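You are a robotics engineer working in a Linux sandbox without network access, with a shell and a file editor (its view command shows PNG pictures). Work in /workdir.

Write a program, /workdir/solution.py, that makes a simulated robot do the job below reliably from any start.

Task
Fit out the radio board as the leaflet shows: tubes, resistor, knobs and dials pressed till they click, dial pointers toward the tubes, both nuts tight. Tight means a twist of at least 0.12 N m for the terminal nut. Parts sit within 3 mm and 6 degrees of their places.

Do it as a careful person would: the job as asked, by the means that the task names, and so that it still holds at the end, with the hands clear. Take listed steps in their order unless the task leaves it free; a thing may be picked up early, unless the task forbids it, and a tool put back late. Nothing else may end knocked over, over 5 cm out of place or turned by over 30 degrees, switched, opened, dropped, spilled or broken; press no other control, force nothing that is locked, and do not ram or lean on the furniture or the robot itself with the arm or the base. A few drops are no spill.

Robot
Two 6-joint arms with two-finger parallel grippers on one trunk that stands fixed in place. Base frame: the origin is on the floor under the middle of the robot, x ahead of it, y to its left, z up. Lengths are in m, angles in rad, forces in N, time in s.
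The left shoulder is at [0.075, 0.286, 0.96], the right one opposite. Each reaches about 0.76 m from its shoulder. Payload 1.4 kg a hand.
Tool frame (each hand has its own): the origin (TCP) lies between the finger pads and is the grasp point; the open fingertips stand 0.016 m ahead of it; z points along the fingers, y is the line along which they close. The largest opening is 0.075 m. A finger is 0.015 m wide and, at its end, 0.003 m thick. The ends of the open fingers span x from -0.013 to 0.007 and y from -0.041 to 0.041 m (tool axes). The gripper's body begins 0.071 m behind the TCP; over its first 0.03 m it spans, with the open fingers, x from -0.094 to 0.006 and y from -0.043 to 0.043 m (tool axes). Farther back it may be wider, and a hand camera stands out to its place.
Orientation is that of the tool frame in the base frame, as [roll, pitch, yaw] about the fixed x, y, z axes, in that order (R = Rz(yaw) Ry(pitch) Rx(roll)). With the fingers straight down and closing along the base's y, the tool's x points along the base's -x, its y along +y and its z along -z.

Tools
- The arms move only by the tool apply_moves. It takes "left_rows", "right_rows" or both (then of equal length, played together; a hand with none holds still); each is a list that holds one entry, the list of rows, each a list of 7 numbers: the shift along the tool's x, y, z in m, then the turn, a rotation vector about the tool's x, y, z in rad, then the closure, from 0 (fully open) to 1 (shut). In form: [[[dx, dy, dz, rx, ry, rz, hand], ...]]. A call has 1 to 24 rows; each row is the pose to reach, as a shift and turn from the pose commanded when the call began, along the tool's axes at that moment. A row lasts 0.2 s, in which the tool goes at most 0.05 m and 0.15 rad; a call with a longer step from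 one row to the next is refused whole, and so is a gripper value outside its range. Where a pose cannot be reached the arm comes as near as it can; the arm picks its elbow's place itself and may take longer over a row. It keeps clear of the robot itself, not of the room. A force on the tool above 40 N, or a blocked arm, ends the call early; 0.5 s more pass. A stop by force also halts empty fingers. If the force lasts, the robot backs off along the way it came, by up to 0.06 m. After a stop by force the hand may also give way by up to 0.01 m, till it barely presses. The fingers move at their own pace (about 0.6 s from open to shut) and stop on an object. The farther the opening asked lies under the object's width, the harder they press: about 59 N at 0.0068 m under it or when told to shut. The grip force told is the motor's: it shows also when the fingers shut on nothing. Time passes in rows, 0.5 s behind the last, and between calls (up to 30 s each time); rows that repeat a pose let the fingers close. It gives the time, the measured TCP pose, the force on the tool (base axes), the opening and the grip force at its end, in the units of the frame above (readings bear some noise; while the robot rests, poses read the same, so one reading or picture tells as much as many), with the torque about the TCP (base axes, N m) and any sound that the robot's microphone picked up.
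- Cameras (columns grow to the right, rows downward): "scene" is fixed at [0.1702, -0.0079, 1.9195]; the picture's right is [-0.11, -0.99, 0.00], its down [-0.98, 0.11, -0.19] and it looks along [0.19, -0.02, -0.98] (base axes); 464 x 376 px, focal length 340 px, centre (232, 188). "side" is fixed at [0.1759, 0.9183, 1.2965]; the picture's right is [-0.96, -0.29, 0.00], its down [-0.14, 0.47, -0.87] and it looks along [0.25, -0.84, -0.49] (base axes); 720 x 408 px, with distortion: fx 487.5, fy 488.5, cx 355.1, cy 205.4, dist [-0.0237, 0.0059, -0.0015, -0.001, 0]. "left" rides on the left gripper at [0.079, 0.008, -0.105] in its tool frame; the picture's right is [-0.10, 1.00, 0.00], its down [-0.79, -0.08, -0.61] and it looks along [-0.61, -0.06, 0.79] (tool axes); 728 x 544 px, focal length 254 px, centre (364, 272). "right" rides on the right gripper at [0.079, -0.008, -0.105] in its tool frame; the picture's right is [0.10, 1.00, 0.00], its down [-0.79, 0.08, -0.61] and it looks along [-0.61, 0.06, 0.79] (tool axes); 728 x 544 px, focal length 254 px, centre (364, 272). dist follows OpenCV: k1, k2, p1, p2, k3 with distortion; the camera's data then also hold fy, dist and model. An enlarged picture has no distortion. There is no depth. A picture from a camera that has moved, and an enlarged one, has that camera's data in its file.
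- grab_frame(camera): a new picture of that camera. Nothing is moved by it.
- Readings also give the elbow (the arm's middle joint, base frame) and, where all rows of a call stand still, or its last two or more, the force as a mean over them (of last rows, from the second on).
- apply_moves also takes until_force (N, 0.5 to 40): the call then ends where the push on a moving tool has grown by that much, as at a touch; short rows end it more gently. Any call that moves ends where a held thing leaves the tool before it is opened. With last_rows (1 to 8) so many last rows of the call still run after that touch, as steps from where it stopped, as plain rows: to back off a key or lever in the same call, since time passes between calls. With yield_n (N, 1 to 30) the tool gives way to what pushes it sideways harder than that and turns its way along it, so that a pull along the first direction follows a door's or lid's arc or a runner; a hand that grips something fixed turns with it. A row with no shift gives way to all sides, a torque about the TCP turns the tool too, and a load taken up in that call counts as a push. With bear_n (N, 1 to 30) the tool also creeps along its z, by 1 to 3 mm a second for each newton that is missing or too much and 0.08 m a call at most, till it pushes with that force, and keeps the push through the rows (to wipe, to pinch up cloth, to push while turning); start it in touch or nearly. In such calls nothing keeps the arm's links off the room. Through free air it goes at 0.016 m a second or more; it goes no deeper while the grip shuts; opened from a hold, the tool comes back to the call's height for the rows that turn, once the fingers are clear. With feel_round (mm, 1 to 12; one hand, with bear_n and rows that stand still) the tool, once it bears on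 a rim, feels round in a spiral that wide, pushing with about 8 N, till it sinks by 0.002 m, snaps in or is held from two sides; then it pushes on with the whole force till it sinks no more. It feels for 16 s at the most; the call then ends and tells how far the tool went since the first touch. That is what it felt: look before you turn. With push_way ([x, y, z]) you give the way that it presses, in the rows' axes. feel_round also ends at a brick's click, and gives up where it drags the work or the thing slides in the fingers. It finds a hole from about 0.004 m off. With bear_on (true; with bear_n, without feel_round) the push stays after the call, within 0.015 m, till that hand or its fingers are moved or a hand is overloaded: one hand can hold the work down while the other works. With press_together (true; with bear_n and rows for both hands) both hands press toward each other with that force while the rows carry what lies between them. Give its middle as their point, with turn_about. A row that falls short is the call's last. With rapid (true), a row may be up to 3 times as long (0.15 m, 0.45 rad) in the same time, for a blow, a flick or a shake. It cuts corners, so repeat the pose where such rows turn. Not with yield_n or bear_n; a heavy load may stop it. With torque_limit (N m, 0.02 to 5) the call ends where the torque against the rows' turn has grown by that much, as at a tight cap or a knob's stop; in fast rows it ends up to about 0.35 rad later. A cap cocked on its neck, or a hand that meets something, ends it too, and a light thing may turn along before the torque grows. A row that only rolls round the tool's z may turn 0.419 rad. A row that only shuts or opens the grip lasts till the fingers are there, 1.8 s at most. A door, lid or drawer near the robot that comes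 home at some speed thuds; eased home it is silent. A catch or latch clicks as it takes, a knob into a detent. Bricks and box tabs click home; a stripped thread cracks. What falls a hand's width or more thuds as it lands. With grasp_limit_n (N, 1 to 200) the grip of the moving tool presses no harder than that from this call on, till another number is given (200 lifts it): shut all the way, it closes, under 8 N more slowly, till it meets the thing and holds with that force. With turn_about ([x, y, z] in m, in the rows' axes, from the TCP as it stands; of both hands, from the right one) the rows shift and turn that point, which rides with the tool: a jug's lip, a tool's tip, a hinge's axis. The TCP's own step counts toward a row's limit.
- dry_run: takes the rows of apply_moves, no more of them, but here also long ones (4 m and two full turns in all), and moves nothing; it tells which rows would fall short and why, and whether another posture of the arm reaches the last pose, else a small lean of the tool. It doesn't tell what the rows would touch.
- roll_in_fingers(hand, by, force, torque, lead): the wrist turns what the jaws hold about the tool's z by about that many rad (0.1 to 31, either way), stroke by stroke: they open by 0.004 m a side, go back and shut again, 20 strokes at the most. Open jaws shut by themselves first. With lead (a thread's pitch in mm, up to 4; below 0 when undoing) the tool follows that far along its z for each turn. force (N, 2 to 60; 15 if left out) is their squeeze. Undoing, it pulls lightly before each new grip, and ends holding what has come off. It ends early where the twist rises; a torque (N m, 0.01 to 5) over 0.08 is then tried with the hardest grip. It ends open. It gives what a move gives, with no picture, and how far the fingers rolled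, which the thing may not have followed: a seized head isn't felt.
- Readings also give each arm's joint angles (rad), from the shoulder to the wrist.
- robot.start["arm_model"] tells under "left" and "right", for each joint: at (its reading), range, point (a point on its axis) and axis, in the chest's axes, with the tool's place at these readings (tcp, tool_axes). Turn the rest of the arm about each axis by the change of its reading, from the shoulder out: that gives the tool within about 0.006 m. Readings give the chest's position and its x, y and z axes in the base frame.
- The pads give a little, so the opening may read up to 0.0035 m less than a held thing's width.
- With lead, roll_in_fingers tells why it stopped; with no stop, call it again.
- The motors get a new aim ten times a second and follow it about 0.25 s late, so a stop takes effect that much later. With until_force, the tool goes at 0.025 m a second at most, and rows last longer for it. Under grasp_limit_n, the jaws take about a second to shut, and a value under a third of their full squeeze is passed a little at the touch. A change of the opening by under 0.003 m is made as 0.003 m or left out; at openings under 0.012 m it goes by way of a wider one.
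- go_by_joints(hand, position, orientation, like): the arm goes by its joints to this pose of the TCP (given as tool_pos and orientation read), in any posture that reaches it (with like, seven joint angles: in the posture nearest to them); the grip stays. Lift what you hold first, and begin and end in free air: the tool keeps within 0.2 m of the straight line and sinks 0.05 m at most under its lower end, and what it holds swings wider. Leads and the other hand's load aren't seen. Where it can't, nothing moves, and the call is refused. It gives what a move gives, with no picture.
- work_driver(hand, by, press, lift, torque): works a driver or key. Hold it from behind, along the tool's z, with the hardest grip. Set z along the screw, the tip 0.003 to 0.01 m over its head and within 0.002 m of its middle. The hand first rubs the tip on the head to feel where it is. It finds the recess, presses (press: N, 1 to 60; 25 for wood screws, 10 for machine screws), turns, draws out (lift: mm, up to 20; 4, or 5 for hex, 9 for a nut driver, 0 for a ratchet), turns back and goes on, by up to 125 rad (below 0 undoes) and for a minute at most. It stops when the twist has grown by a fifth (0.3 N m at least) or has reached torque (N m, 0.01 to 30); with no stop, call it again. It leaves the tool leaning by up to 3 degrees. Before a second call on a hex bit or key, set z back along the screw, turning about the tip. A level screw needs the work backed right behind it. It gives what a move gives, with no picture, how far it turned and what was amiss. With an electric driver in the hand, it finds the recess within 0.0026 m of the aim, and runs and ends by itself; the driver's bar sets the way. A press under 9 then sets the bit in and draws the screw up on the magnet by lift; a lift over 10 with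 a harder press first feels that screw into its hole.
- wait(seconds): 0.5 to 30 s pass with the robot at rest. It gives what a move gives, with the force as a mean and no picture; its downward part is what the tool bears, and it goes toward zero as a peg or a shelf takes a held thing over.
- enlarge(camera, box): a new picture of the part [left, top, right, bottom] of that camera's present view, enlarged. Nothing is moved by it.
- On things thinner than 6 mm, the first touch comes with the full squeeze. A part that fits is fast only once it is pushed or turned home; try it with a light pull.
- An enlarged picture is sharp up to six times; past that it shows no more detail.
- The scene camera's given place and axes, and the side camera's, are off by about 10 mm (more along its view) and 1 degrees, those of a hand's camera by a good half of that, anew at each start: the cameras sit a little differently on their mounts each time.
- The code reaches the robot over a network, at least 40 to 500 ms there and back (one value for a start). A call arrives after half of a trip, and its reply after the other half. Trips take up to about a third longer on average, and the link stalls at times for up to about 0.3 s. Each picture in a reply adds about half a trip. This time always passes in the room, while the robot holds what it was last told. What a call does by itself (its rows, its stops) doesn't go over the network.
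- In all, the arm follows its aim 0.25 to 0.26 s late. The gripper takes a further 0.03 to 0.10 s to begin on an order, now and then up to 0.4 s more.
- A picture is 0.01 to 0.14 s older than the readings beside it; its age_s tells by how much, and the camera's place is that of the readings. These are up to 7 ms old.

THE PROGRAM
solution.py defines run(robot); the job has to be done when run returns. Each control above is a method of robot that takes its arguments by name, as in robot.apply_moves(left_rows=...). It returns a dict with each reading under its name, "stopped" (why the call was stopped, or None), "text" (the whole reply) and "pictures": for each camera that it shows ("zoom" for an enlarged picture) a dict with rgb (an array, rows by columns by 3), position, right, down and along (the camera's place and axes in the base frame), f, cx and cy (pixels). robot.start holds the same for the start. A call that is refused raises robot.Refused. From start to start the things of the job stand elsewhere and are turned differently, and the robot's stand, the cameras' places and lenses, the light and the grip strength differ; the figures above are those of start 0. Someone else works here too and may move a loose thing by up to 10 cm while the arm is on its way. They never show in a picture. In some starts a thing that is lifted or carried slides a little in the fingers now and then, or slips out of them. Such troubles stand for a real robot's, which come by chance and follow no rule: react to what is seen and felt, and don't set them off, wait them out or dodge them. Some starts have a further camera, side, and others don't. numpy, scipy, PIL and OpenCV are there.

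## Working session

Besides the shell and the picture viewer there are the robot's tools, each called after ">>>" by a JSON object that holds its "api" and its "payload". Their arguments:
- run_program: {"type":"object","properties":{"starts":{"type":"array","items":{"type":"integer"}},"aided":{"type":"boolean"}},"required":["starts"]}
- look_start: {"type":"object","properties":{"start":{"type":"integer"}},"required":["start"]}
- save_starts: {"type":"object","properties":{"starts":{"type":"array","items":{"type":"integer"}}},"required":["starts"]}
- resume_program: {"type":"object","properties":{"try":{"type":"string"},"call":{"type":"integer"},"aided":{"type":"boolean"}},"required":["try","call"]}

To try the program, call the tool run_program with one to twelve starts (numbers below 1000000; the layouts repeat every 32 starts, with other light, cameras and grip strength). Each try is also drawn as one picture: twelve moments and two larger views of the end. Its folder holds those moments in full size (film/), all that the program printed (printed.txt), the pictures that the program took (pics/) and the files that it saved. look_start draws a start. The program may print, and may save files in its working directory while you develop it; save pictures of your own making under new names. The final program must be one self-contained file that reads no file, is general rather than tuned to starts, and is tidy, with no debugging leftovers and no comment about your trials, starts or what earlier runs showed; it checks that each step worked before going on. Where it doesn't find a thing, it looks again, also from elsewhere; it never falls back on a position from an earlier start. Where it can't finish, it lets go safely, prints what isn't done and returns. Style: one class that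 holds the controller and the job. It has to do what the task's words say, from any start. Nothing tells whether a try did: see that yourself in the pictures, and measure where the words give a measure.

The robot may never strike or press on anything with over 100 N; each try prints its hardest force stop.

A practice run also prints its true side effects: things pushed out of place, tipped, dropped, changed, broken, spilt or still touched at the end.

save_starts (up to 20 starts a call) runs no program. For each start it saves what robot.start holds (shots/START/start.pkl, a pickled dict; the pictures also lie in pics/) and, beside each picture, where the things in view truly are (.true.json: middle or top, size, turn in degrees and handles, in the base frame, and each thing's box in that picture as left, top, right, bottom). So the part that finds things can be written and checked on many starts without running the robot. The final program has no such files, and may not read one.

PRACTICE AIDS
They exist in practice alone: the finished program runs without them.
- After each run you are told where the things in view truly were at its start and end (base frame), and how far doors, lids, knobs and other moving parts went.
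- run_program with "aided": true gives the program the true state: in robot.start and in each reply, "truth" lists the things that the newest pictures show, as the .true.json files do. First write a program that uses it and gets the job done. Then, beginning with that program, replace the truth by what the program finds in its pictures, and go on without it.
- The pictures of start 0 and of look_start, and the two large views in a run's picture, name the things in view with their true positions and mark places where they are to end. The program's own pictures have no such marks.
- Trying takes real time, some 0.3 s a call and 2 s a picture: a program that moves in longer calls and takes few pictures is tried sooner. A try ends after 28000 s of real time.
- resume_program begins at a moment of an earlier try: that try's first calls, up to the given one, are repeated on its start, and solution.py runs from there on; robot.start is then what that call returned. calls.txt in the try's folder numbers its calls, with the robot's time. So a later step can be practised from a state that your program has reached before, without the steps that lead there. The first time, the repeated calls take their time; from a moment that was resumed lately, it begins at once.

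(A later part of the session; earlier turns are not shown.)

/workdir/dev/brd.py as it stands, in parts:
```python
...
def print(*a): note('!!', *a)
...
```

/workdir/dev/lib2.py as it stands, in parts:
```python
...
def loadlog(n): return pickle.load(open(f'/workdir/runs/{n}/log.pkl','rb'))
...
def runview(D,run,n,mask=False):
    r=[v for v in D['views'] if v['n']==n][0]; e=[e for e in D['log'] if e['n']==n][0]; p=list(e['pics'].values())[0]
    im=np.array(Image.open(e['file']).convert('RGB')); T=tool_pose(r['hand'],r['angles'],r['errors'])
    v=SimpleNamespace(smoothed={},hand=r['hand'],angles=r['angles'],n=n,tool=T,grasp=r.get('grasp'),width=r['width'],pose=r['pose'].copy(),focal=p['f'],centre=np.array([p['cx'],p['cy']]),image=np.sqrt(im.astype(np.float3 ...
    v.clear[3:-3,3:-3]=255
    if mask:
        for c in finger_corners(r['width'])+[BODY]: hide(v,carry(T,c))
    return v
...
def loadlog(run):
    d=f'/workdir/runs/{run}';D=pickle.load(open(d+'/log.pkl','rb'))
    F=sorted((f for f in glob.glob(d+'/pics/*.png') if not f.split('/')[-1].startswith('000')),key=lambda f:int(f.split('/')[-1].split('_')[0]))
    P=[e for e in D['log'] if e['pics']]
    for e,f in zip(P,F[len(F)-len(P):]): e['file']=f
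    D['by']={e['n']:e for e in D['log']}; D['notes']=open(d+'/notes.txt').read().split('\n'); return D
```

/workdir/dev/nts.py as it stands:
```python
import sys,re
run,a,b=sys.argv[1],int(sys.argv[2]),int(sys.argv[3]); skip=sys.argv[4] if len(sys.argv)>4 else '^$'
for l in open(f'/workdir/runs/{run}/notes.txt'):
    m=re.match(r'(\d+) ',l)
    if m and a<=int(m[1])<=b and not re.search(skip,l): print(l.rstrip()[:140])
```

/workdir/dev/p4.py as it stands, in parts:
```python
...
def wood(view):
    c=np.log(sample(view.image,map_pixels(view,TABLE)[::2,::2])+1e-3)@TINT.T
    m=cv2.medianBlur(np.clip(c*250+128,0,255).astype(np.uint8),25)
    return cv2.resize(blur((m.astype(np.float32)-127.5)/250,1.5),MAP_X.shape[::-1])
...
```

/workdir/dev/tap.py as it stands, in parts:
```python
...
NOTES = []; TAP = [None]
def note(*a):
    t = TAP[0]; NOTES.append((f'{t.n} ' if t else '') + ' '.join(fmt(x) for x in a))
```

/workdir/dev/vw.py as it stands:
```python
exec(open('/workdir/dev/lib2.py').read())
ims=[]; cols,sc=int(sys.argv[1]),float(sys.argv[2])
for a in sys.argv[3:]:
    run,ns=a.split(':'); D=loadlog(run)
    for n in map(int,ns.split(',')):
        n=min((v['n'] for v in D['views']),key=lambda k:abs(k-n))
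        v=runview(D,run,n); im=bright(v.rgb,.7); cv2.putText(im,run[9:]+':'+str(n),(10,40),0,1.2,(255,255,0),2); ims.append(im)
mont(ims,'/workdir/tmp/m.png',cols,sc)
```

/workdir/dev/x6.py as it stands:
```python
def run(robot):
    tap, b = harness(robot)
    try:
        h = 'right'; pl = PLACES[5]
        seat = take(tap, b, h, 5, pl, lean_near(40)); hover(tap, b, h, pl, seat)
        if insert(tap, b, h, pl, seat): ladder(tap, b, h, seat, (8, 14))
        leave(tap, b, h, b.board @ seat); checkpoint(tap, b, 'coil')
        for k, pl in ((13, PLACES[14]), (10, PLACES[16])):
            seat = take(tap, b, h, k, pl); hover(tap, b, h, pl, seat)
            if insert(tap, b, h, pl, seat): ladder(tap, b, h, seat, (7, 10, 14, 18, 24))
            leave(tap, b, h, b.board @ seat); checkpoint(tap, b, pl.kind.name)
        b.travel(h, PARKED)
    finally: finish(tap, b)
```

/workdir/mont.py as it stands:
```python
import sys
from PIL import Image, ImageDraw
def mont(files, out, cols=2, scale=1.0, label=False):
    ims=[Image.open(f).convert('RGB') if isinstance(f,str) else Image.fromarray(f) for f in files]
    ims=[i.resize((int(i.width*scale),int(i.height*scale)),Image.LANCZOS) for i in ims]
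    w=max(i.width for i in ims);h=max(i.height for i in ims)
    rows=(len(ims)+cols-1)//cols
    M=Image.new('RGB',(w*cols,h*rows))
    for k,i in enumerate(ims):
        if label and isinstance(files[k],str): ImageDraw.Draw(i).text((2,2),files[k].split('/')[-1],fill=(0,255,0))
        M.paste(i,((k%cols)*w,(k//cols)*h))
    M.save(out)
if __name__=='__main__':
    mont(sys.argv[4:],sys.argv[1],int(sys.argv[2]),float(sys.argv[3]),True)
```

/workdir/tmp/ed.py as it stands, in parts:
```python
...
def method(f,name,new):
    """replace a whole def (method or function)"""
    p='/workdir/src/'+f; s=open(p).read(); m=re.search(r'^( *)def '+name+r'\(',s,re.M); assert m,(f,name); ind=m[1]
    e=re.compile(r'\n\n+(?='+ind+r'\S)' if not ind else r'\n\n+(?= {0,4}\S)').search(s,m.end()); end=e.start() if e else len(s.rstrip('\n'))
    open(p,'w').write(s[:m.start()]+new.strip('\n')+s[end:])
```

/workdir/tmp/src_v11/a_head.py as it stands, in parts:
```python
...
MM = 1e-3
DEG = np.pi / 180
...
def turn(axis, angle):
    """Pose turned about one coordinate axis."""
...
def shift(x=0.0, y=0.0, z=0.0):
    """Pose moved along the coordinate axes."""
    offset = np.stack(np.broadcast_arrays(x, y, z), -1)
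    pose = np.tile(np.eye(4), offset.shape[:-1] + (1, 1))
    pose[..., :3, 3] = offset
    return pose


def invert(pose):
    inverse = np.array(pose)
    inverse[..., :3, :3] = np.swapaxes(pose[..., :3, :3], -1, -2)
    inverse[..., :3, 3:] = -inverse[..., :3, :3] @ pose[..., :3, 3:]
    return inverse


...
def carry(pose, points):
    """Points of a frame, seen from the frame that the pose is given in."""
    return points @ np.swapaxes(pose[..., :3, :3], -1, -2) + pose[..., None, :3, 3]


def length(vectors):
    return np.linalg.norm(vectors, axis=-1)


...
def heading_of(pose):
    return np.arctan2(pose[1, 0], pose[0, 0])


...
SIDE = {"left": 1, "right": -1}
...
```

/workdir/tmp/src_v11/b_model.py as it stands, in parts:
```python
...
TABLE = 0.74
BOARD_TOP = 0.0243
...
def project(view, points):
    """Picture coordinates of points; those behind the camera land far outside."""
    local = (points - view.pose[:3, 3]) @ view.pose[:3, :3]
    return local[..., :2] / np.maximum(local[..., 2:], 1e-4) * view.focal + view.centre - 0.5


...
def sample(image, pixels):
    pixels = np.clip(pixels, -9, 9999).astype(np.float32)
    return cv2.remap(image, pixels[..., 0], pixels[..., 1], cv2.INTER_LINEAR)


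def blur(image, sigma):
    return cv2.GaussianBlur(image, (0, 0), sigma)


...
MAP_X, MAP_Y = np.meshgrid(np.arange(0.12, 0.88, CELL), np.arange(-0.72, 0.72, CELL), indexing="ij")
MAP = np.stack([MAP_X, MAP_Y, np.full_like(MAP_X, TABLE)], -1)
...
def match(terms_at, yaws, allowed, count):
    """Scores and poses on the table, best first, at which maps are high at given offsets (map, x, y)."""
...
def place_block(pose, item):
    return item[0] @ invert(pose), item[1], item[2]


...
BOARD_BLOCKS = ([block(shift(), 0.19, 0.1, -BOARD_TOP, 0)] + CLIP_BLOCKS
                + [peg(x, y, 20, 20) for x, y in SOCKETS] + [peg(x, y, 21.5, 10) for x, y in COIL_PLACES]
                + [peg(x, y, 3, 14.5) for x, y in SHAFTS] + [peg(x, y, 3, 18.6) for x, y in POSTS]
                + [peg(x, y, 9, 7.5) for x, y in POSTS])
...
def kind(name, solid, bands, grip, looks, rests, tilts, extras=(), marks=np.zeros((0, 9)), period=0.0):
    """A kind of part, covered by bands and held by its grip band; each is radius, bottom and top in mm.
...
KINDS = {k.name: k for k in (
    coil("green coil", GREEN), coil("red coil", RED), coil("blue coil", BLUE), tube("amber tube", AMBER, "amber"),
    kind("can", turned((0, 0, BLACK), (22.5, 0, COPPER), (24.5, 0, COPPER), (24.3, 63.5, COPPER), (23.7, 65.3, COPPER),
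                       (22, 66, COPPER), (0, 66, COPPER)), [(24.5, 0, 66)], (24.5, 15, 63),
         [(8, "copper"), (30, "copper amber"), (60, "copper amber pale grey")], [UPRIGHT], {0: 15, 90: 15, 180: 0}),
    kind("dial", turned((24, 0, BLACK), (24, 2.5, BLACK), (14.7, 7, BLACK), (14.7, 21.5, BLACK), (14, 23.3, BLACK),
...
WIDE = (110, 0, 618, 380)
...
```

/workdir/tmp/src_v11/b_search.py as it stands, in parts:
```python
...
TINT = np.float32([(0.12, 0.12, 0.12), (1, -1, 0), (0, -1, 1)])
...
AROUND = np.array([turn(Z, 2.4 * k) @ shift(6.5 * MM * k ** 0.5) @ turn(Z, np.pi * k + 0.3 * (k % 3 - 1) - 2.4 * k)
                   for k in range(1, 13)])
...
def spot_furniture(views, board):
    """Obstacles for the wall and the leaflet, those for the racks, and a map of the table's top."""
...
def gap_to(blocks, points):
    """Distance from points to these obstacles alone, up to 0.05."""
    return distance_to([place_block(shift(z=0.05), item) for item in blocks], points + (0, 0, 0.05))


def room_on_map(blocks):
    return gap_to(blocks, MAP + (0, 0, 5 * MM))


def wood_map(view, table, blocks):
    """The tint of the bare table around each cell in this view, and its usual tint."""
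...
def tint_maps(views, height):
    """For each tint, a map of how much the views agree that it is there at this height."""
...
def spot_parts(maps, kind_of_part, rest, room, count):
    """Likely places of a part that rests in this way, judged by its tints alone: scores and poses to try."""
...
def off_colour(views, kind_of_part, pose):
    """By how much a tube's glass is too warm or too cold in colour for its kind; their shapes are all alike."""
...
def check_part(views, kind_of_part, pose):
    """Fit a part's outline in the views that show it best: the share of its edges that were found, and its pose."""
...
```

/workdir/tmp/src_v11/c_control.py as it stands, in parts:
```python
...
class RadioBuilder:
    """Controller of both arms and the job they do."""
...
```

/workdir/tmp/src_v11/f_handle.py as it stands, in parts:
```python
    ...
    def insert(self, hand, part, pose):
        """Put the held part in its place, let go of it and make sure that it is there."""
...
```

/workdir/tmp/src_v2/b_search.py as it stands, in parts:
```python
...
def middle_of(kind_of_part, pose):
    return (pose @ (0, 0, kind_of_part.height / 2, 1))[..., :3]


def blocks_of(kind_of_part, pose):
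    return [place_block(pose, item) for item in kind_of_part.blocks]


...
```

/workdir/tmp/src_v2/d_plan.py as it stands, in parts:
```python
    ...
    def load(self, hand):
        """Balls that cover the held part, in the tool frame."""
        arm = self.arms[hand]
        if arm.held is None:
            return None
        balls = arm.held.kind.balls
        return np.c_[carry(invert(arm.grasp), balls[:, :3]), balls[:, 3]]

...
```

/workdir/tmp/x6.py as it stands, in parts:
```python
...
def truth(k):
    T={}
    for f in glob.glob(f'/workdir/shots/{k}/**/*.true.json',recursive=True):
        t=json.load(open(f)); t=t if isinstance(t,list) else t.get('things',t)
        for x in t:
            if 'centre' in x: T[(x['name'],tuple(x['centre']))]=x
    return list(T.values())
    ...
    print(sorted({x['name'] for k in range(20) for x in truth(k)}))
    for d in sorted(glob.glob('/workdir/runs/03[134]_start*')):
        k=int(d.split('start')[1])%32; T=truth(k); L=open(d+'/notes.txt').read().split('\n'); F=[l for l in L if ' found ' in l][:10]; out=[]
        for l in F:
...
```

View /workdir/tmp/m.png

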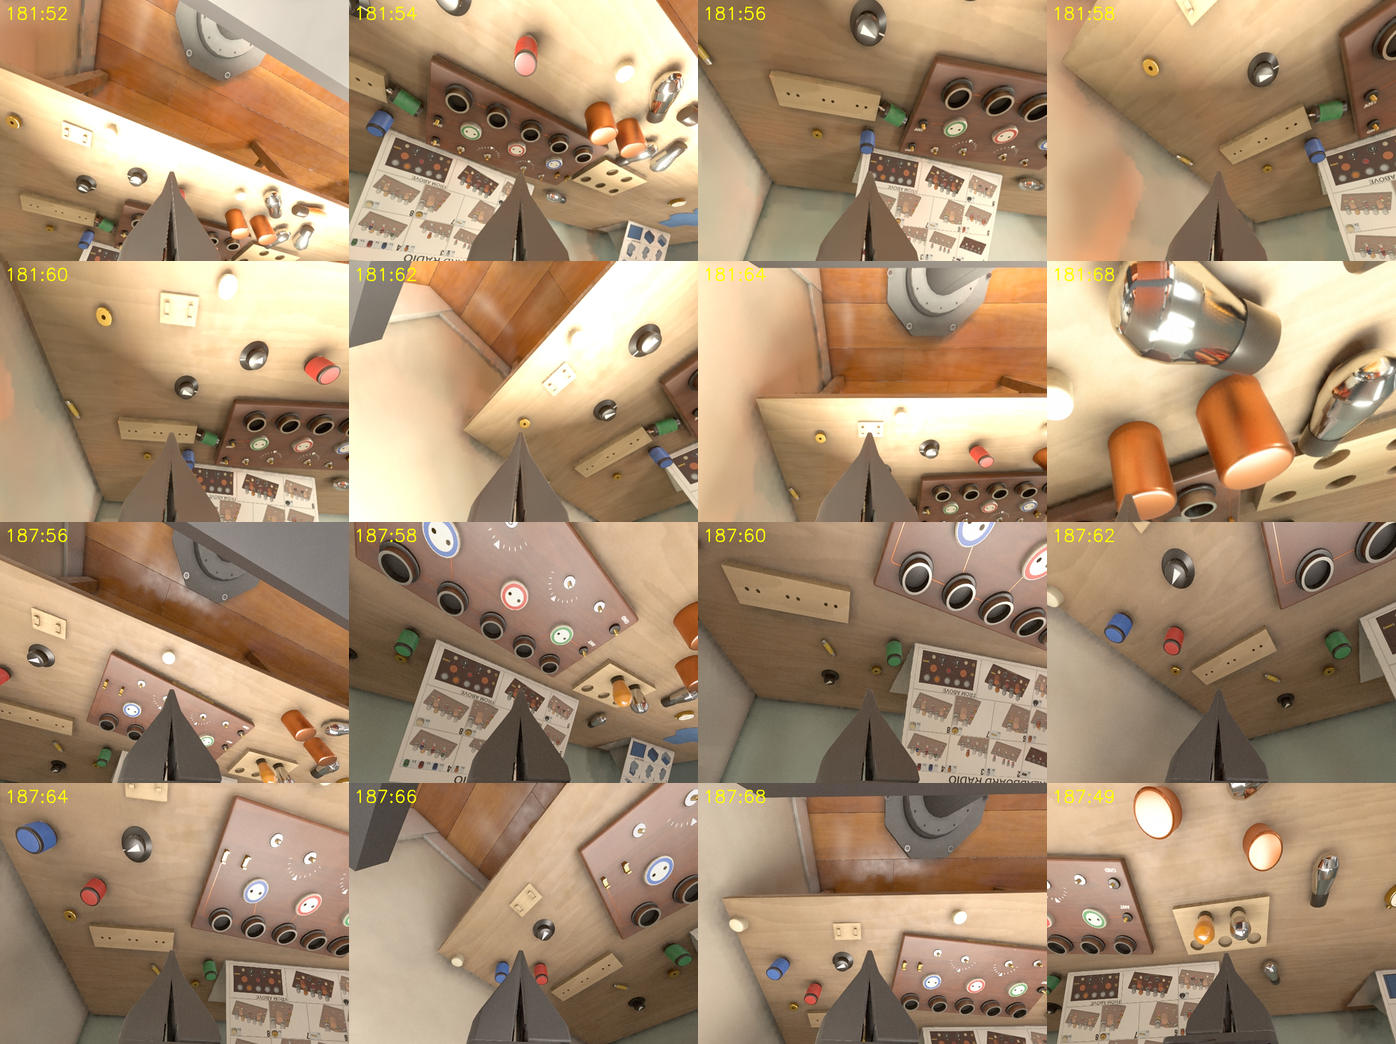

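```bash
cd /workdir && ls runs/*/log.pkl | sed 's/runs.//; s/.log.pkl//' | grep -E '^0(2[6-9]|3|4)' | tr '\n' ' '; echo; sed -i 's/03\[134\]_start\*/0[34][01349]_start*/; s/L=open(d+/L=[] if not glob.glob(d+"\/notes.txt") else open(d+/' tmp/x6.py; python tmp/x6.py | tail -n +2 | grep '|' | cut -c1-230 | awk -F'|' 'NF>2'; ls shots | sort -n | tr '\n' ' '; cat tmp/ed.py
```

```text
026_start4 026_start9 027_start1 027_start10 027_start11 027_start12 027_start13 027_start14 027_start16 027_start19 027_start2 027_start3 027_start5 027_start8 028_start32 028_start33 028_start34 028_start35 028_start36 028_start37 028_start40 028_start42 028_start43 028_start45 028_start46 028_start48 031_start64 031_start67 031_start69 031_start70 031_start71 031_start72 031_start75 031_start77 031_start79 031_start80 031_start81 031_start82 033_start100 033_start101 033_start103 033_start104 033_start107 033_start109 033_start111 033_start112 033_start113 033_start97 033_start98 033_start99 034_start128 034_start131 034_start134 034_start137 034_start138 034_start139 034_start140 034_start141 034_start142 034_start144 034_start146 034_start147 035_start20 035_start21 035_start22 035_start23 035_start24 035_start25 037_start21 037_start23 038_start23 039_start52 039_start55 039_start56 039_start57 039_start58 039_start63 040_start181 040_start182 040_start187 040_start188 040_start189 040_start190 040_start191 
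t99 | 3 | silvered tube [203. 314. 785.] [ -1.  -8. -28.]
131 | 3 | silvered tube [202. 316. 790.] [  1. -10. -33.] | silvered tube [285. 660. 758.] [  25. -195.   -0.]
181 | 21 | amber tube [ 539. -281.  758.] [-147.  457.   -0.] | dial [498. 365. 752.] [ -44. -528.    0.] | silvered tube [438. 337. 785.] [ 29.  16. -27.] | knob [583. 302. 750.] [-181. -216.    0.]
187 | 27 | dial [332. 362. 752.] [  92. -728.    0.] | silvered tube [378. 600. 758.] [  99. -126.   -0.]
0 1 2 3 4 5 6 7 8 9 10 11 12 13 14 15 16 17 18 19 20 21 22 23 24 25 26 27 28 29 30 31 64 65 66 67 68 69 70 71 72 73 74 75 76 77 78 79 80 81 82 83 96 97 98 99 100 101 102 103 104 105 106 107 108 109 110 111 112 113 114 115 import re
def sub(f,a,b,n=1):
    p='/workdir/src/'+f; s=open(p).read(); assert s.count(a)>=1,(f,a); assert n==0 or s.count(a)==n,(f,a,s.count(a)); open(p,'w').write(s.replace(a,b))
def method(f,name,new):
    """replace a whole def (method or function)"""
    p='/workdir/src/'+f; s=open(p).read(); m=re.search(r'^( *)def '+name+r'\(',s,re.M); assert m,(f,name); ind=m[1]
    e=re.compile(r'\n\n+(?='+ind+r'\S)' if not ind else r'\n\n+(?= {0,4}\S)').search(s,m.end()); end=e.start() if e else len(s.rstrip('\n'))
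    open(p,'w').write(s[:m.start()]+new.strip('\n')+s[end:])
```

```bash
cd /workdir && python dev/nts.py 040_start189 66 640 'sight|  board|  held|  see|align|destination|gripped|arrivals|probe|press|detour' | cut -c1-110 | head -90
```

```text
69 found green coil ([281.1 -352.1 768.0])
69 found red coil ([549.1 73.7 768.0])
69 found blue coil ([346.5 -280.1 768.0])
69 found amber tube ([416.4 585.9 758.1])
69 found can ([332.7 316.1 772.6] [225.4 143.4 772.6])
69 found dial ([586.4 -352.5 751.9] [300.3 -429.5 751.9])
69 found silvered tube ([534.0 166.3 758.0] [541.1 278.2 758.1] [228.2 330.1 758.0] [315.0 492.0 758.0])
69 found knob ([315.1 -189.0 749.7] [215.5 -134.3 749.7])
69 found nut ([423.9 -210.8 746.5] [384.0 -358.6 746.5])
69 found resistor ([413.5 -301.4 745.0])
71 board way [0.0 0.0 0.0] [375.9 49.1 -89.9]
71 shut in silvered tube
73 examine left (0.85 0.44) 1.00 [-1.1 1.4 -0.1] 1.00
73 plan l:(0 99.00) r:(0 99.00) direct (inf)
73 drag 4.71 left lean 30 to 170 cam 0 tilt 30 [34.9 -33.4 0.0]
86 examine left (0.53 0.47) 1.00 [4.7 4.4 0.0] 0.99
88 examine left (0.85 0.46) 1.00 [3.7 5.1 -0.4] 1.00
88 plan l:(0 99.00) r:(0 99.00) direct (inf)
88 drag 4.91 left lean 33 to 165 cam 0 tilt 33 [28.9 -25.6 0.0]
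101 examine left (0.80 0.48) 1.00 [4.1 -8.8 -0.2] 1.00
101 plan l:(0 99.00) r:(0 99.00) direct (inf)
101 drag 4.47 left lean 32 to -45 cam 32 tilt 0 [-29.2 9.5 0.0]
118 examine left (0.39 0.41) 1.00 [4.7 11.8 0.0] 1.00
121 examine left (0.41 0.36) 1.00 [2.3 8.0 -0.0] 1.00
125 examine left (0.89) 1.00 [1.2 -0.2 -0.9] 1.00
125 watch ()
132 identify [292.5 280.0 740.0] 0.72 ([300.5 278.4 756.0] 86.52)
132 plan l:(0 99.00) r:(0 99.00) direct (inf)
132 drag 4.15 left lean 32 to -35 cam 32 tilt 0 [-24.8 7.9 0.0]
146 examine left (0.49 0.49) 1.00 [9.0 4.6 -0.1] 1.00
148 examine left (0.76 0.48) 1.00 [4.8 -0.3 -0.1] 1.00
148 plan l:(0 99.00) r:(0 99.00) direct (inf)
148 drag 2.25 left lean 34 to 157 cam 0 tilt -34 [29.0 -19.5 0.0]
159 !! silvered tube: no grasp reaches it
161 watch ()
163 examine left (0.80 0.46) 1.00 [-1.0 4.8 -0.3] 1.00
163 shut in silvered tube
165 examine left (0.82 0.48) 1.00 [0.2 0.1 -0.3] 1.00
165 plan l:(0 99.00) r:(0 99.00) direct (inf)
165 drag 3.15 left lean 30 to -22 cam 30 tilt -0 [-25.5 0.5 0.0]
178 examine left (0.68 0.46) 1.00 [-3.0 8.6 -0.4] 0.99
178 plan l:(0 99.00) r:(0 99.00) direct (inf)
178 drag 4.66 left lean 33 to -46 cam 33 tilt -0 [-24.1 17.1 0.0]
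197 examine left (0.91) 1.00 [0.6 3.1 -0.6] 1.00
197 watch ()
203 identify [270.0 297.5 740.0] 0.76 ([286.2 292.1 757.2] 86.49)
203 plan l:(0 99.00) r:(0 99.00) direct (inf)
203 drag 2.67 left lean 43 to 152 cam 0 tilt -43 [34.8 -16.6 0.0]
219 examine left (0.40 0.00) 1.00 [7.1 3.8 -0.0] 1.00
221 examine left (0.78 0.52) 1.00 [2.9 2.8 -0.2] 1.00
221 plan l:(0 99.00) r:(0 99.00) direct (inf)
221 drag 2.81 left lean 29 to -35 cam 29 tilt -0 [-24.4 10.5 0.0]
236 examine left (0.48 0.57) 1.00 [-8.5 5.4 0.0] -1.00
238 examine left (0.49 0.68) 1.00 [17.8 -3.3 -0.2] -0.99
238 plan l:(0 99.00) r:(0 99.00) direct (inf)
238 drag 0.52 left lean 38 to 157 cam 0 tilt -38 [65.9 -25.2 0.0]
250 !! silvered tube: no grasp reaches it
254 examine left (0.96) 1.00 [1.2 2.3 -0.4] 1.00
254 watch ()
260 identify [362.5 260.0 740.0] 0.75 ([363.7 265.5 758.0] 86.32)
260 cpu 125.22
262 watch ()
262 == 0 (silvered tube) t 498.90
264 examine left (0.40 0.43) 1.00 [-5.8 -11.3 -0.0] 0.99
266 examine left (0.40 0.48) 1.00 [-1.4 6.3 -0.1] -0.98
270 examine right (0.51 0.79) 1.00 [0.5 -6.8 -0.2] -0.98
270 plan l:(1980 0.13) r:(151 4.60) direct (inf left)
270 grasp left lean 31 to -18 cam 31 tilt 5
296 down 86.00 lean 32 to -65 cam 30 tilt 11 0.00
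298 examine left (0.68 0.50) 1.00 [2.7 -1.2 -0.2] 1.00
298 plan l:(1359 0.45) r:(1914 0.21) direct (0.47 right)
298 grasp right lean 29 to 91 cam -28 tilt 4
315 insert lean 58 to 49 cam 58 tilt 0
337 cpu 132.41
339 watch ()
339 == 1 (silvered tube) t 604.70
341 examine left (0.79 0.48) 1.00 [-0.4 -0.6 -0.0] 1.00
341 plan l:(1574 0.33) r:(0 99.00) direct (1.85 left)
341 grasp left lean 29 to -76 cam -16 tilt -24
353 insert lean 68 to 16 cam 68 tilt 1
370 cpu 134.62
372 watch ()
372 == 2 (silvered tube) t 647.40
374 examine left (0.69 0.53) 1.00 [-0.3 -1.3 -0.3] 1.00
374 plan l:(0 99.00) r:(0 99.00) direct (inf left)
374 drag 1.28 left lean 36 to -13 cam 36 tilt -0 [-25.8 7.6 0.0]
387 examine left (0.78 0.50) 1.00 [-1.5 2.7 -0.2] 1.00
387 plan l:(0 99.00) r:(0 99.00) direct (inf left)
387 drag 2.08 left lean 31 to -5 cam 31 tilt -0 [-25.6 6.0 0.0]
400 examine left (0.84 0.48) 1.00 [-3.7 0.2 -0.3] 1.00
```

```bash
cd /workdir && python dev/nts.py 040_start189 400 720 'sight|  board|  held|  see|align|destination|gripped|arrivals|probe|press|detour|plan l:.0 99.00. r:.0' | cut -c1-100 | head -60; OMP_NUM_THREADS=1 python dev/vw.py 4 0.48 040_start189:73,88,148,221,374,400,480,600
```

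```text
400 examine left (0.84 0.48) 1.00 [-3.7 0.2 -0.3] 1.00
400 drag 2.37 left lean 32 to 139 cam -0 tilt -32 [35.1 -11.7 0.0]
420 examine left (0.80 0.51) 1.00 [-3.0 -2.9 -0.4] 1.00
420 drag 2.07 left lean 30 to -7 cam 30 tilt -0 [-24.5 11.1 0.0]
435 examine left (0.76 0.52) 1.00 [-7.6 -2.5 -0.1] 1.00
435 drag 3.76 left lean 30 to 27 cam 0 tilt 30 [-27.2 -6.3 0.0]
447 !! silvered tube: no grasp reaches it
448 watch ()
455 identify [272.5 265.0 740.0] 0.66 ([279.2 270.0 758.4] 86.61)
461 identify [279.2 270.0 758.4] 0.71 ([279.8 269.8 757.6] 86.63)
463 examine left (0.73 0.48) 1.00 [-0.0 -1.5 -0.3] 1.00
463 drag 4.48 left lean 32 to -52 cam 32 tilt 0 [-10.9 28.4 0.0]
478 examine left (0.82 0.39) 1.00 [-4.9 -12.1 -0.2] 0.95
478 drag 3.94 left lean 33 to 153 cam 0 tilt -33 [29.6 -18.6 0.0]
495 examine left (0.63 0.44) 1.00 [1.7 2.7 -0.4] 1.00
497 examine left (0.73 0.46) 1.00 [-0.8 0.1 -0.3] 1.00
497 drag 3.29 left lean 31 to -159 cam 0 tilt 31 [28.0 -0.7 0.0]
512 examine left (0.80 0.49) 1.00 [-1.8 3.1 -0.4] 1.00
512 drag 3.68 left lean 35 to 16 cam 0 tilt 35 [-27.0 -7.9 0.0]
526 examine left (0.78 0.47) 1.00 [1.7 -1.1 -0.2] 1.00
526 drag 2.50 left lean 29 to -161 cam 0 tilt -29 [30.1 4.7 0.0]
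539 !! silvered tube: no grasp reaches it
543 examine left (0.97) 1.00 [0.1 -0.1 0.3] 1.00
543 watch ()
549 identify [342.5 267.5 740.0] 0.75 ([317.0 268.1 757.9] 86.43)
551 examine left (0.70 0.45) 1.00 [-0.6 -1.3 -0.4] 1.00
551 drag 3.46 left lean 29 to 14 cam 0 tilt 29 [-29.2 2.8 0.0]
568 examine left (0.80 0.46) 1.00 [0.9 -6.0 -0.1] 1.00
568 drag 2.84 left lean 33 to -139 cam 0 tilt -33 [39.3 8.8 0.0]
581 examine left (0.78 0.56) 1.00 [-3.6 4.6 0.1] 1.00
581 drag 3.47 left lean 32 to 23 cam 0 tilt 32 [-32.8 -10.4 0.0]
594 examine left (0.66 0.48) 1.00 [-0.6 -1.6 0.1] 1.00
596 examine left (0.74 0.46) 1.00 [0.9 1.8 -0.0] 1.00
596 drag 5.39 left lean 31 to 5 cam 0 tilt 31 [-26.0 3.0 0.0]
615 examine left (0.77 0.54) 1.00 [2.6 -3.7 -0.2] 1.00
615 drag 4.81 left lean 33 to -88 cam 33 tilt 0 [-11.3 22.6 0.0]
629 !! silvered tube: no grasp reaches it
630 watch ()
636 identify [252.5 275.0 740.0] 0.80 ([268.0 280.3 757.0] 86.30)
638 examine left (0.77 0.45) 1.00 [0.5 -0.4 -0.2] 1.00
638 drag 2.92 left lean 30 to 146 cam 0 tilt -30 [53.8 -13.7 0.0]
655 examine left (0.69 0.52) 1.00 [-3.4 0.2 -0.1] 1.00
655 drag 3.60 left lean 29 to -22 cam 29 tilt 0 [-33.5 4.6 0.0]
668 examine left (0.75 0.43) 1.00 [4.4 1.9 -0.4] 1.00
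668 drag 5.34 left lean 31 to 18 cam 0 tilt 31 [-27.4 -3.5 0.0]
683 examine left (0.80 0.48) 1.00 [0.8 -2.7 -0.1] 1.00
683 drag 5.29 left lean 40 to -67 cam 40 tilt 0 [-15.1 43.4 0.0]
700 examine left (0.78 0.30) 1.00 [5.4 -19.5 -0.3] 0.87
700 plan l:(1 5.25) r:(0 99.00) direct (inf left)
700 grasp left lean 32 to 158 cam 11 tilt -29
718 down 86.00 lean 15 to 68 cam 13 tilt -7 0.00
720 examine left (0.80 0.50) 1.00 [-8.4 0.8 0.4] 1.00
720 plan l:(2090 0.11) r:(0 99.00) direct (0.41 left)
720 grasp left lean 27 to -63 cam -24 tilt -12
```

View /workdir/tmp/m.png

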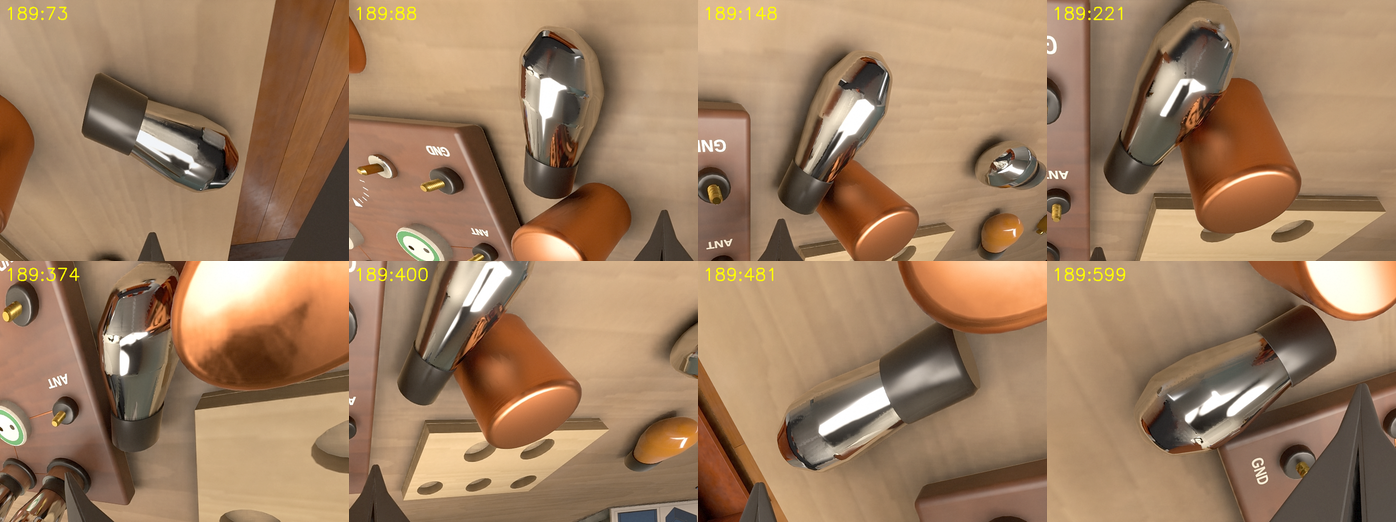

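```bash
cd /workdir && cat > tmp/e50.py <<'E'
exec(open('/workdir/tmp/ed.py').read())
method('b_search.py','search_parts','''
def search_parts(views, maps, wanted, table, taken, doubt, least):
    """Names and poses of the wanted parts that show with the least merit. Of two on one spot, the clearer is taken."""
    leads, chosen, wanted, taken = [], [], list(wanted), list(taken)

    def is_wanted(name, pose):
        balls = KINDS[name].balls
        return name in wanted and (gap_to(taken, carry(pose, balls[:, :3])) > 0.6 * balls[:, 3]).all()

    def choose(needed):
        for merit, name, _, pose in sorted(leads, key=first_of, reverse=True):
            if merit > needed and is_wanted(name, pose):
                note('chosen', name, merit, middle_of(KINDS[name], pose) * 1e3)
                wanted.remove(name)
                chosen.append((name, pose))
                taken.extend(blocks_of(KINDS[name], pose))

    def judge(name, score, guesses):
        share, pose = max((check_part(views, KINDS[name], guess) for guess in guesses), key=first_of)
        against = doubt.flat[length(MAP - middle_of(KINDS[name], pose)).argmin()] + off_colour(views, KINDS[name], pose)
        leads.append((share + min(score, 0.3) - against, name, score, pose))
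        choose(0.95)

    for name, kind_of_part in KINDS.items():
        count = wanted.count(name)
        for rest in kind_of_part.rests * (count > 0):
            for score, guesses in spot_parts(maps, kind_of_part, rest, room_on_map(taken) * table, 4 * count + 14):
                if name in wanted:
                    judge(name, score, guesses)
        choose(0.8)
        # Tints alone can miss a shiny part by its whole width, so the best leads left are tried all round.
        left = [lead for lead in leads if lead[1] == name and is_wanted(name, lead[3])]
        for _, _, score, pose in sorted(left, key=first_of, reverse=True)[:16]:
            middle = shift(*middle_of(kind_of_part, pose))
            if is_wanted(name, pose):
                judge(name, score, middle @ AROUND @ invert(middle) @ pose)
        choose(0.8)
    note('leads', len(leads), LEADS.append((leads, list(chosen), list(wanted), list(taken))))
    choose(least)
    return chosen
''')
method('e_find.py','search','''
    def search(self, views, parts, least):
        """Find in these views where the given parts lie, if they show with at least this merit; tells whether all do."""
        fixed = self.walls + [place_block(self.board, BOARD_BLOCKS[0])]
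        for view in views:
            view.wood, view.usual = wood_map(view, self.table, fixed + self.racks)
        maps = {height * MM: tint_maps(views, height * MM) for height in (7, 17, 35, 60)}
        taken = fixed + [item for part in self.parts if part.pose is not None for item in blocks_of(part.kind, part.pose)]
        found = search_parts(views, maps, [part.kind.name for part in parts], self.table, taken, self.doubt, least)
        # Those nearest to the row of sockets go first, before tall tubes stand beside them.
        found.sort(key=lambda entry: length(((invert(self.board) @ entry[1])[:2, 3] - (0, 0.1)) * (0.4, 1)))
        for name, pose in found:
            part = next(part for part in parts if part.kind.name == name and part.pose is None)
            part.pose, part.last_seen = pose, middle_of(part.kind, pose)
            note('found', name, [part.last_seen * 1e3])
        return len(found) == len(parts)
''')
E
python tmp/e50.py; echo 'LEADS = []' >> dev/tap.py
cat > dev/sv.py <<'E'
# offline survey: sv.py RUN ... -> tmp/sv/RUN.pkl
exec(open('/workdir/dev/lib2.py').read())
os.makedirs('/workdir/tmp/sv',exist_ok=True)
class Dummy:
    start={h+'_joint angles':[0,0,0,1.5,1,1.57,0] for h in SIDE}; Refused=KeyError
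def survey_of(run):
    D=loadlog(run); f=sorted(glob.glob(f'/workdir/runs/{run}/ck_*.pkl'),key=lambda f:int(f.split('_')[-1][:-4]))[0]
    x,y,yaw=D['board'][0]; B=shift(x,y,TABLE+BOARD_TOP)@turn(Z,yaw)
    W=[v['n'] for v in D['views'] if D['by'][v['n']]['kw'].get('box')==list(WIDE)]; n0=int([l for l in D['notes'] if ' found ' in l][0].split()[0])
    views=[runview(D,run,n,True) for n in W if n<=n0]; b=RadioBuilder(Dummy()); b.board_history=[D['board'][0]]
    for v in views: del v.rgb
    b.walls,b.racks,b.table=spot_furniture(views,B); b.doubt=0.15 * np.clip(length(MAP - B[:3, 3]) / 0.1 - 5.2, 0, 1.5)
    return D,b,views
if __name__=='__main__':
  for run in sys.argv[1:]:
    t0=time.time(); D,b,views=survey_of(run); NOTES.clear(); LEADS.clear(); b.search(views,b.parts,.4)
    pickle.dump(dict(leads=LEADS[0],notes=list(NOTES),poses=[(p.kind.name,p.pose) for p in b.parts],board=b.board),open(f'/workdir/tmp/sv/{run}.pkl','wb'))
    pickle.dump((D['board'][0],{h:D['arms'][h].errors for h in SIDE},b.walls,b.racks,b.table,[p.pose for p in b.parts]),open(f'/workdir/tmp/world_{run}.pkl','wb'))
E
export OMP_NUM_THREADS=1
(python dev/sv.py 040_start187 040_start190 040_start182 040_start188 039_start52 039_start55 039_start56 034_start128 034_start134 034_start137 034_start138 034_start139 033_start97 033_start98 > tmp/sv1.log 2>&1 &)
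(python dev/sv.py 040_start181 034_start131 040_start189 040_start191 039_start57 039_start58 034_start140 034_start141 034_start142 034_start144 034_start146 034_start147 033_start100 033_start111 > tmp/sv2.log 2>&1 &)
cat > tmp/sv_rep.py <<'E'
import pickle,glob,sys,re,numpy as np
sys.path.insert(0,'/workdir/tmp'); from x6 import truth
for f in sorted(glob.glob('/workdir/tmp/sv/*.pkl')):
    S=pickle.load(open(f,'rb')); k=int(f.split('start')[1][:-4])%32; T=truth(k); out=[]; n=0
    for l in S['notes']:
        m=re.match(r'chosen (.*) ([\d.]+) \[(.*)\]',l)
        if not m: continue
        n+=1; name,merit,p=m[1],float(m[2]),np.array(m[3].split(),float)/1e3
        C=[x for x in T if all(w in x['name'] for w in name.split()) and 'rack' not in x['name']]
        e=min((np.array(x['centre'])-p for x in C),key=np.linalg.norm) if C else None
        bad=e is not None and (np.linalg.norm(e[:2])>.03 or abs(e[2])>.012)
        if (bad and name!='nut') or merit<.8: out.append(f"{name} {merit}{' BAD '+str((p*1e3).round()) if bad else ''}")
    print(f[-12:-4],k,n,*out,sep=' | ')
E
sleep 120; cat tmp/sv?.log; python tmp/sv_rep.py
```

```text
start131 | 3 | 17
start181 | 21 | 16 | knob 0.82 BAD [583. 302. 750.]
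start187 | 27 | 17 | dial 0.45 BAD [365. 635. 752.]
start190 | 30 | 17
```

```bash
cd /workdir && cat > tmp/y2.py <<'E'
exec(open('/workdir/dev/lib2.py').read())
S=pickle.load(open('tmp/sv/040_start187.pkl','rb')); leads,ch,w,tk=S['leads']; print(w)
for m,n,s,p in sorted(leads,key=first_of,reverse=True):
    if n=='dial': builtins.print(n,round(m,2),round(s,2),(middle_of(KINDS[n],p)*1e3).round())
S=pickle.load(open('tmp/sv/040_start181.pkl','rb')); leads,ch,w,tk=S['leads']; builtins.print(w)
for l in S['notes']:
    if 'chosen' in l: builtins.print(l)
for m,n,s,p in sorted(leads,key=first_of,reverse=True):
    if n in('knob','amber tube') and m>.4: builtins.print(n,round(m,2),round(s,2),(middle_of(KINDS[n],p)*1e3).round())
E
OMP_NUM_THREADS=1 python tmp/y2.py | head -90
```

```text
['dial']Traceback (most recent call last):
  File "/workdir/tmp/y2.py", line 4, in <module>
    if n=='dial': builtins.print(n,round(m,2),round(s,2),(middle_of(KINDS[n],p)*1e3).round())
                  ^^^^^^^^
NameError: name 'builtins' is not defined. Did you forget to import 'builtins'?
```

```bash
cd /workdir && sed -i 's/builtins.print/print/' tmp/y2.py; OMP_NUM_THREADS=1 python tmp/y2.py | awk 'NR<14 || /chosen|knob|amber/' | head -70
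```

```text
['dial']
dial 1.13 0.4 [ 430. -365.  752.]
dial 0.78 0.28 [332. 362. 752.]
dial 0.77 0.32 [329. 364. 752.]
dial 0.76 0.28 [332. 362. 752.]
dial 0.75 0.31 [725. 421. 752.]
dial 0.75 0.31 [725. 421. 752.]
dial 0.72 0.3 [460. 482. 752.]
dial 0.7 0.33 [458. 482. 752.]
dial 0.7 0.21 [343. 343. 752.]
dial 0.7 0.21 [342. 343. 752.]
dial 0.69 0.24 [725. 421. 752.]
dial 0.69 0.32 [320. 391. 752.]
['amber tube']
chosen green coil 1.06 [638.6 -211.4 755.0]
chosen red coil 1.07 [452.3 -60.8 768.0]
chosen blue coil 1.16 [703.5 -248.1 768.0]
chosen can 0.97 [470.7 196.0 772.7]
chosen can 0.99 [476.5 116.9 772.7]
chosen dial 1.13 [451.2 -164.7 751.8]
chosen dial 1.11 [519.9 -276.9 751.9]
chosen silvered tube 0.97 [469.3 352.1 758.1]
chosen silvered tube 0.92 [391.4 172.9 758.0]
chosen silvered tube 0.86 [793.3 274.7 758.1]
chosen silvered tube 0.81 [499.6 277.9 758.1]
chosen knob 0.99 [401.8 83.6 749.8]
chosen knob 0.82 [582.8 302.2 749.8]
chosen nut 1.11 [415.9 -414.9 746.5]
chosen nut 1.11 [729.8 -358.4 746.5]
chosen resistor 0.91 [592.6 -517.4 745.0]
knob 0.99 0.27 [402.  84. 750.]
knob 0.82 0.29 [583. 302. 750.]
knob 0.73 0.2 [582. 303. 750.]
knob 0.68 0.19 [ 729. -157.  750.]
knob 0.66 0.14 [815. 253. 750.]
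knob 0.66 0.13 [582. 301. 750.]
knob 0.65 0.14 [ 754. -242.  750.]
knob 0.64 0.2 [ 368. -242.  750.]
knob 0.61 0.13 [578. 302. 750.]
knob 0.6 0.15 [558. 250. 750.]
knob 0.59 0.33 [569. 682. 750.]
knob 0.57 0.19 [ 746. -176.  750.]
knob 0.56 0.33 [580. 704. 750.]
knob 0.56 0.15 [558. 251. 750.]
knob 0.56 0.25 [443. 664. 750.]
knob 0.55 0.15 [ 390. -288.  750.]
knob 0.54 0.25 [447. 663. 750.]
knob 0.52 0.22 [406. 670. 750.]
knob 0.5 0.14 [ 743. -216.  750.]
knob 0.5 0.29 [572. 273. 750.]
knob 0.5 0.19 [756. 172. 750.]
knob 0.5 0.16 [793.  76. 750.]
knob 0.49 0.14 [818. 241. 750.]
knob 0.48 0.18 [558. 419. 750.]
knob 0.47 0.2 [572. 328. 750.]
knob 0.46 0.22 [427. 669. 750.]
knob 0.45 0.15 [756. 172. 750.]
amber tube 0.45 0.1 [ 539. -281.  758.]
knob 0.45 0.16 [763.  72. 750.]
knob 0.45 0.2 [ 342. -245.  750.]
knob 0.45 0.19 [757. 150. 750.]
knob 0.44 0.15 [ 397. -297.  750.]
knob 0.44 0.18 [572. 419. 750.]
knob 0.43 0.15 [758. 172. 750.]
amber tube 0.43 0.1 [ 540. -281.  758.]
knob 0.43 0.17 [755. 117. 750.]
knob 0.42 0.12 [469. 659. 750.]
knob 0.42 0.12 [765. -32. 750.]
knob 0.41 0.15 [761.  35. 750.]
```

```bash
cd /workdir && cat > tmp/y3.py <<'E'
__name__='x'; exec(open('/workdir/dev/sv.py').read())
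D,b,views=survey_of('040_start187')
for bl in b.walls+b.racks: print(invert(bl[0])[:3,3]*1e3, bl[1]*1e3, heading_of(invert(bl[0]))/DEG)
p=np.array([.814,-.331,TABLE]); at=np.unravel_index(length(MAP-p).argmin(),MAP_X.shape)
print('table',b.table[at],'room',room_on_map(b.walls+b.racks)[at], b.doubt[at])
fixed=b.walls+[place_block(b.board,BOARD_BLOCKS[0])]
for v in views: v.wood,v.usual=wood_map(v,b.table,fixed+b.racks)
M=tint_maps(views,7*MM)
print({k:round(float(m[at[0]-4:at[0]+5,at[1]-4:at[1]+5].mean()),2) for k,m in M.items()})
print(check_part(views,KINDS['dial'],shift(*p))[0])
for v in views:
    u=project(v,p+(0,0,.008))
    if sample(v.clear,u[None,None])[0,0]==255: print(v.n,u.round(),sample(blur(v.image,2),u[None,None]+np.array([[[4,0],[-4,0],[0,4],[0,-4],[40,0]]]))[0].mean(1), np.log(sample(blur(v.image,2),u[None,None]))[0,0]@TINT.T-v.wood[at], v.wood[at])
im=np.hstack([np.clip(M[k]*255,0,255)[::-1,::-1] for k in ('dark','grey')]).astype(np.uint8); cv2.imwrite('tmp/m.png',im)
E
OMP_NUM_THREADS=1 python tmp/y3.py; python tmp/sv_rep.py
```

```text
[  597.5 -1072.5  1240. ] [ 500. 1000.  500.] -90.0
[910.67  55.67 769.9 ] [200. 212. 150.] -0.9999999999999998
[565. 295. 747.] [62.5 97.5  7. ] 0.0
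[ 610. -385.  745.] [26.  92.5  5. ] 3.0
[ 357.5 -345.   746. ] [18. 28.  6.] 0.0
table True room 0.05500000000000005 0.0
{'dark': 0.1, 'grey': 0.0, 'pale': 0.0, 'green': 0.0, 'red': 0.0, 'blue': 0.0, 'copper': 0.0, 'amber': 0.0, 'yellow': 0.0}
0.914561235733553
43 [288. 422.] [0.21 0.27 0.35 0.2  0.43] [-0.23  0.01  0.04] [-0.3   0.17 -0.24]
45 [ 32. 391.] [0.2  0.22 0.31 0.18 0.61] [-0.28 -0.   -0.  ] [-0.29  0.16 -0.22]
49 [ 11. 469.] [0.16 0.19 0.22 0.17 0.7 ] [-0.31  0.04  0.02] [-0.31  0.17 -0.23]
56 [116. 509.] [0.22 0.2  0.31 0.18 0.45] [-0.26  0.01  0.05] [-0.29  0.17 -0.23]
60 [274. 323.] [0.18 0.19 0.26 0.17 0.44] [-0.32  0.08  0.04] [-0.28  0.17 -0.23]
62 [499. 372.] [0.2  0.18 0.28 0.15 0.41] [-0.27 -0.02  0.08] [-0.31  0.17 -0.24]
66 [602. 460.] [0.18 0.16 0.2  0.16 0.4 ] [-0.34  0.04  0.04] [-0.32  0.18 -0.24]
start131 | 3 | 17
_start52 | 20 | 17
start181 | 21 | 16 | knob 0.82 BAD [583. 302. 750.]
start182 | 22 | 17
start187 | 27 | 17 | dial 0.45 BAD [365. 635. 752.]
start188 | 28 | 17
start189 | 29 | 17
start190 | 30 | 17
start191 | 31 | 17
```

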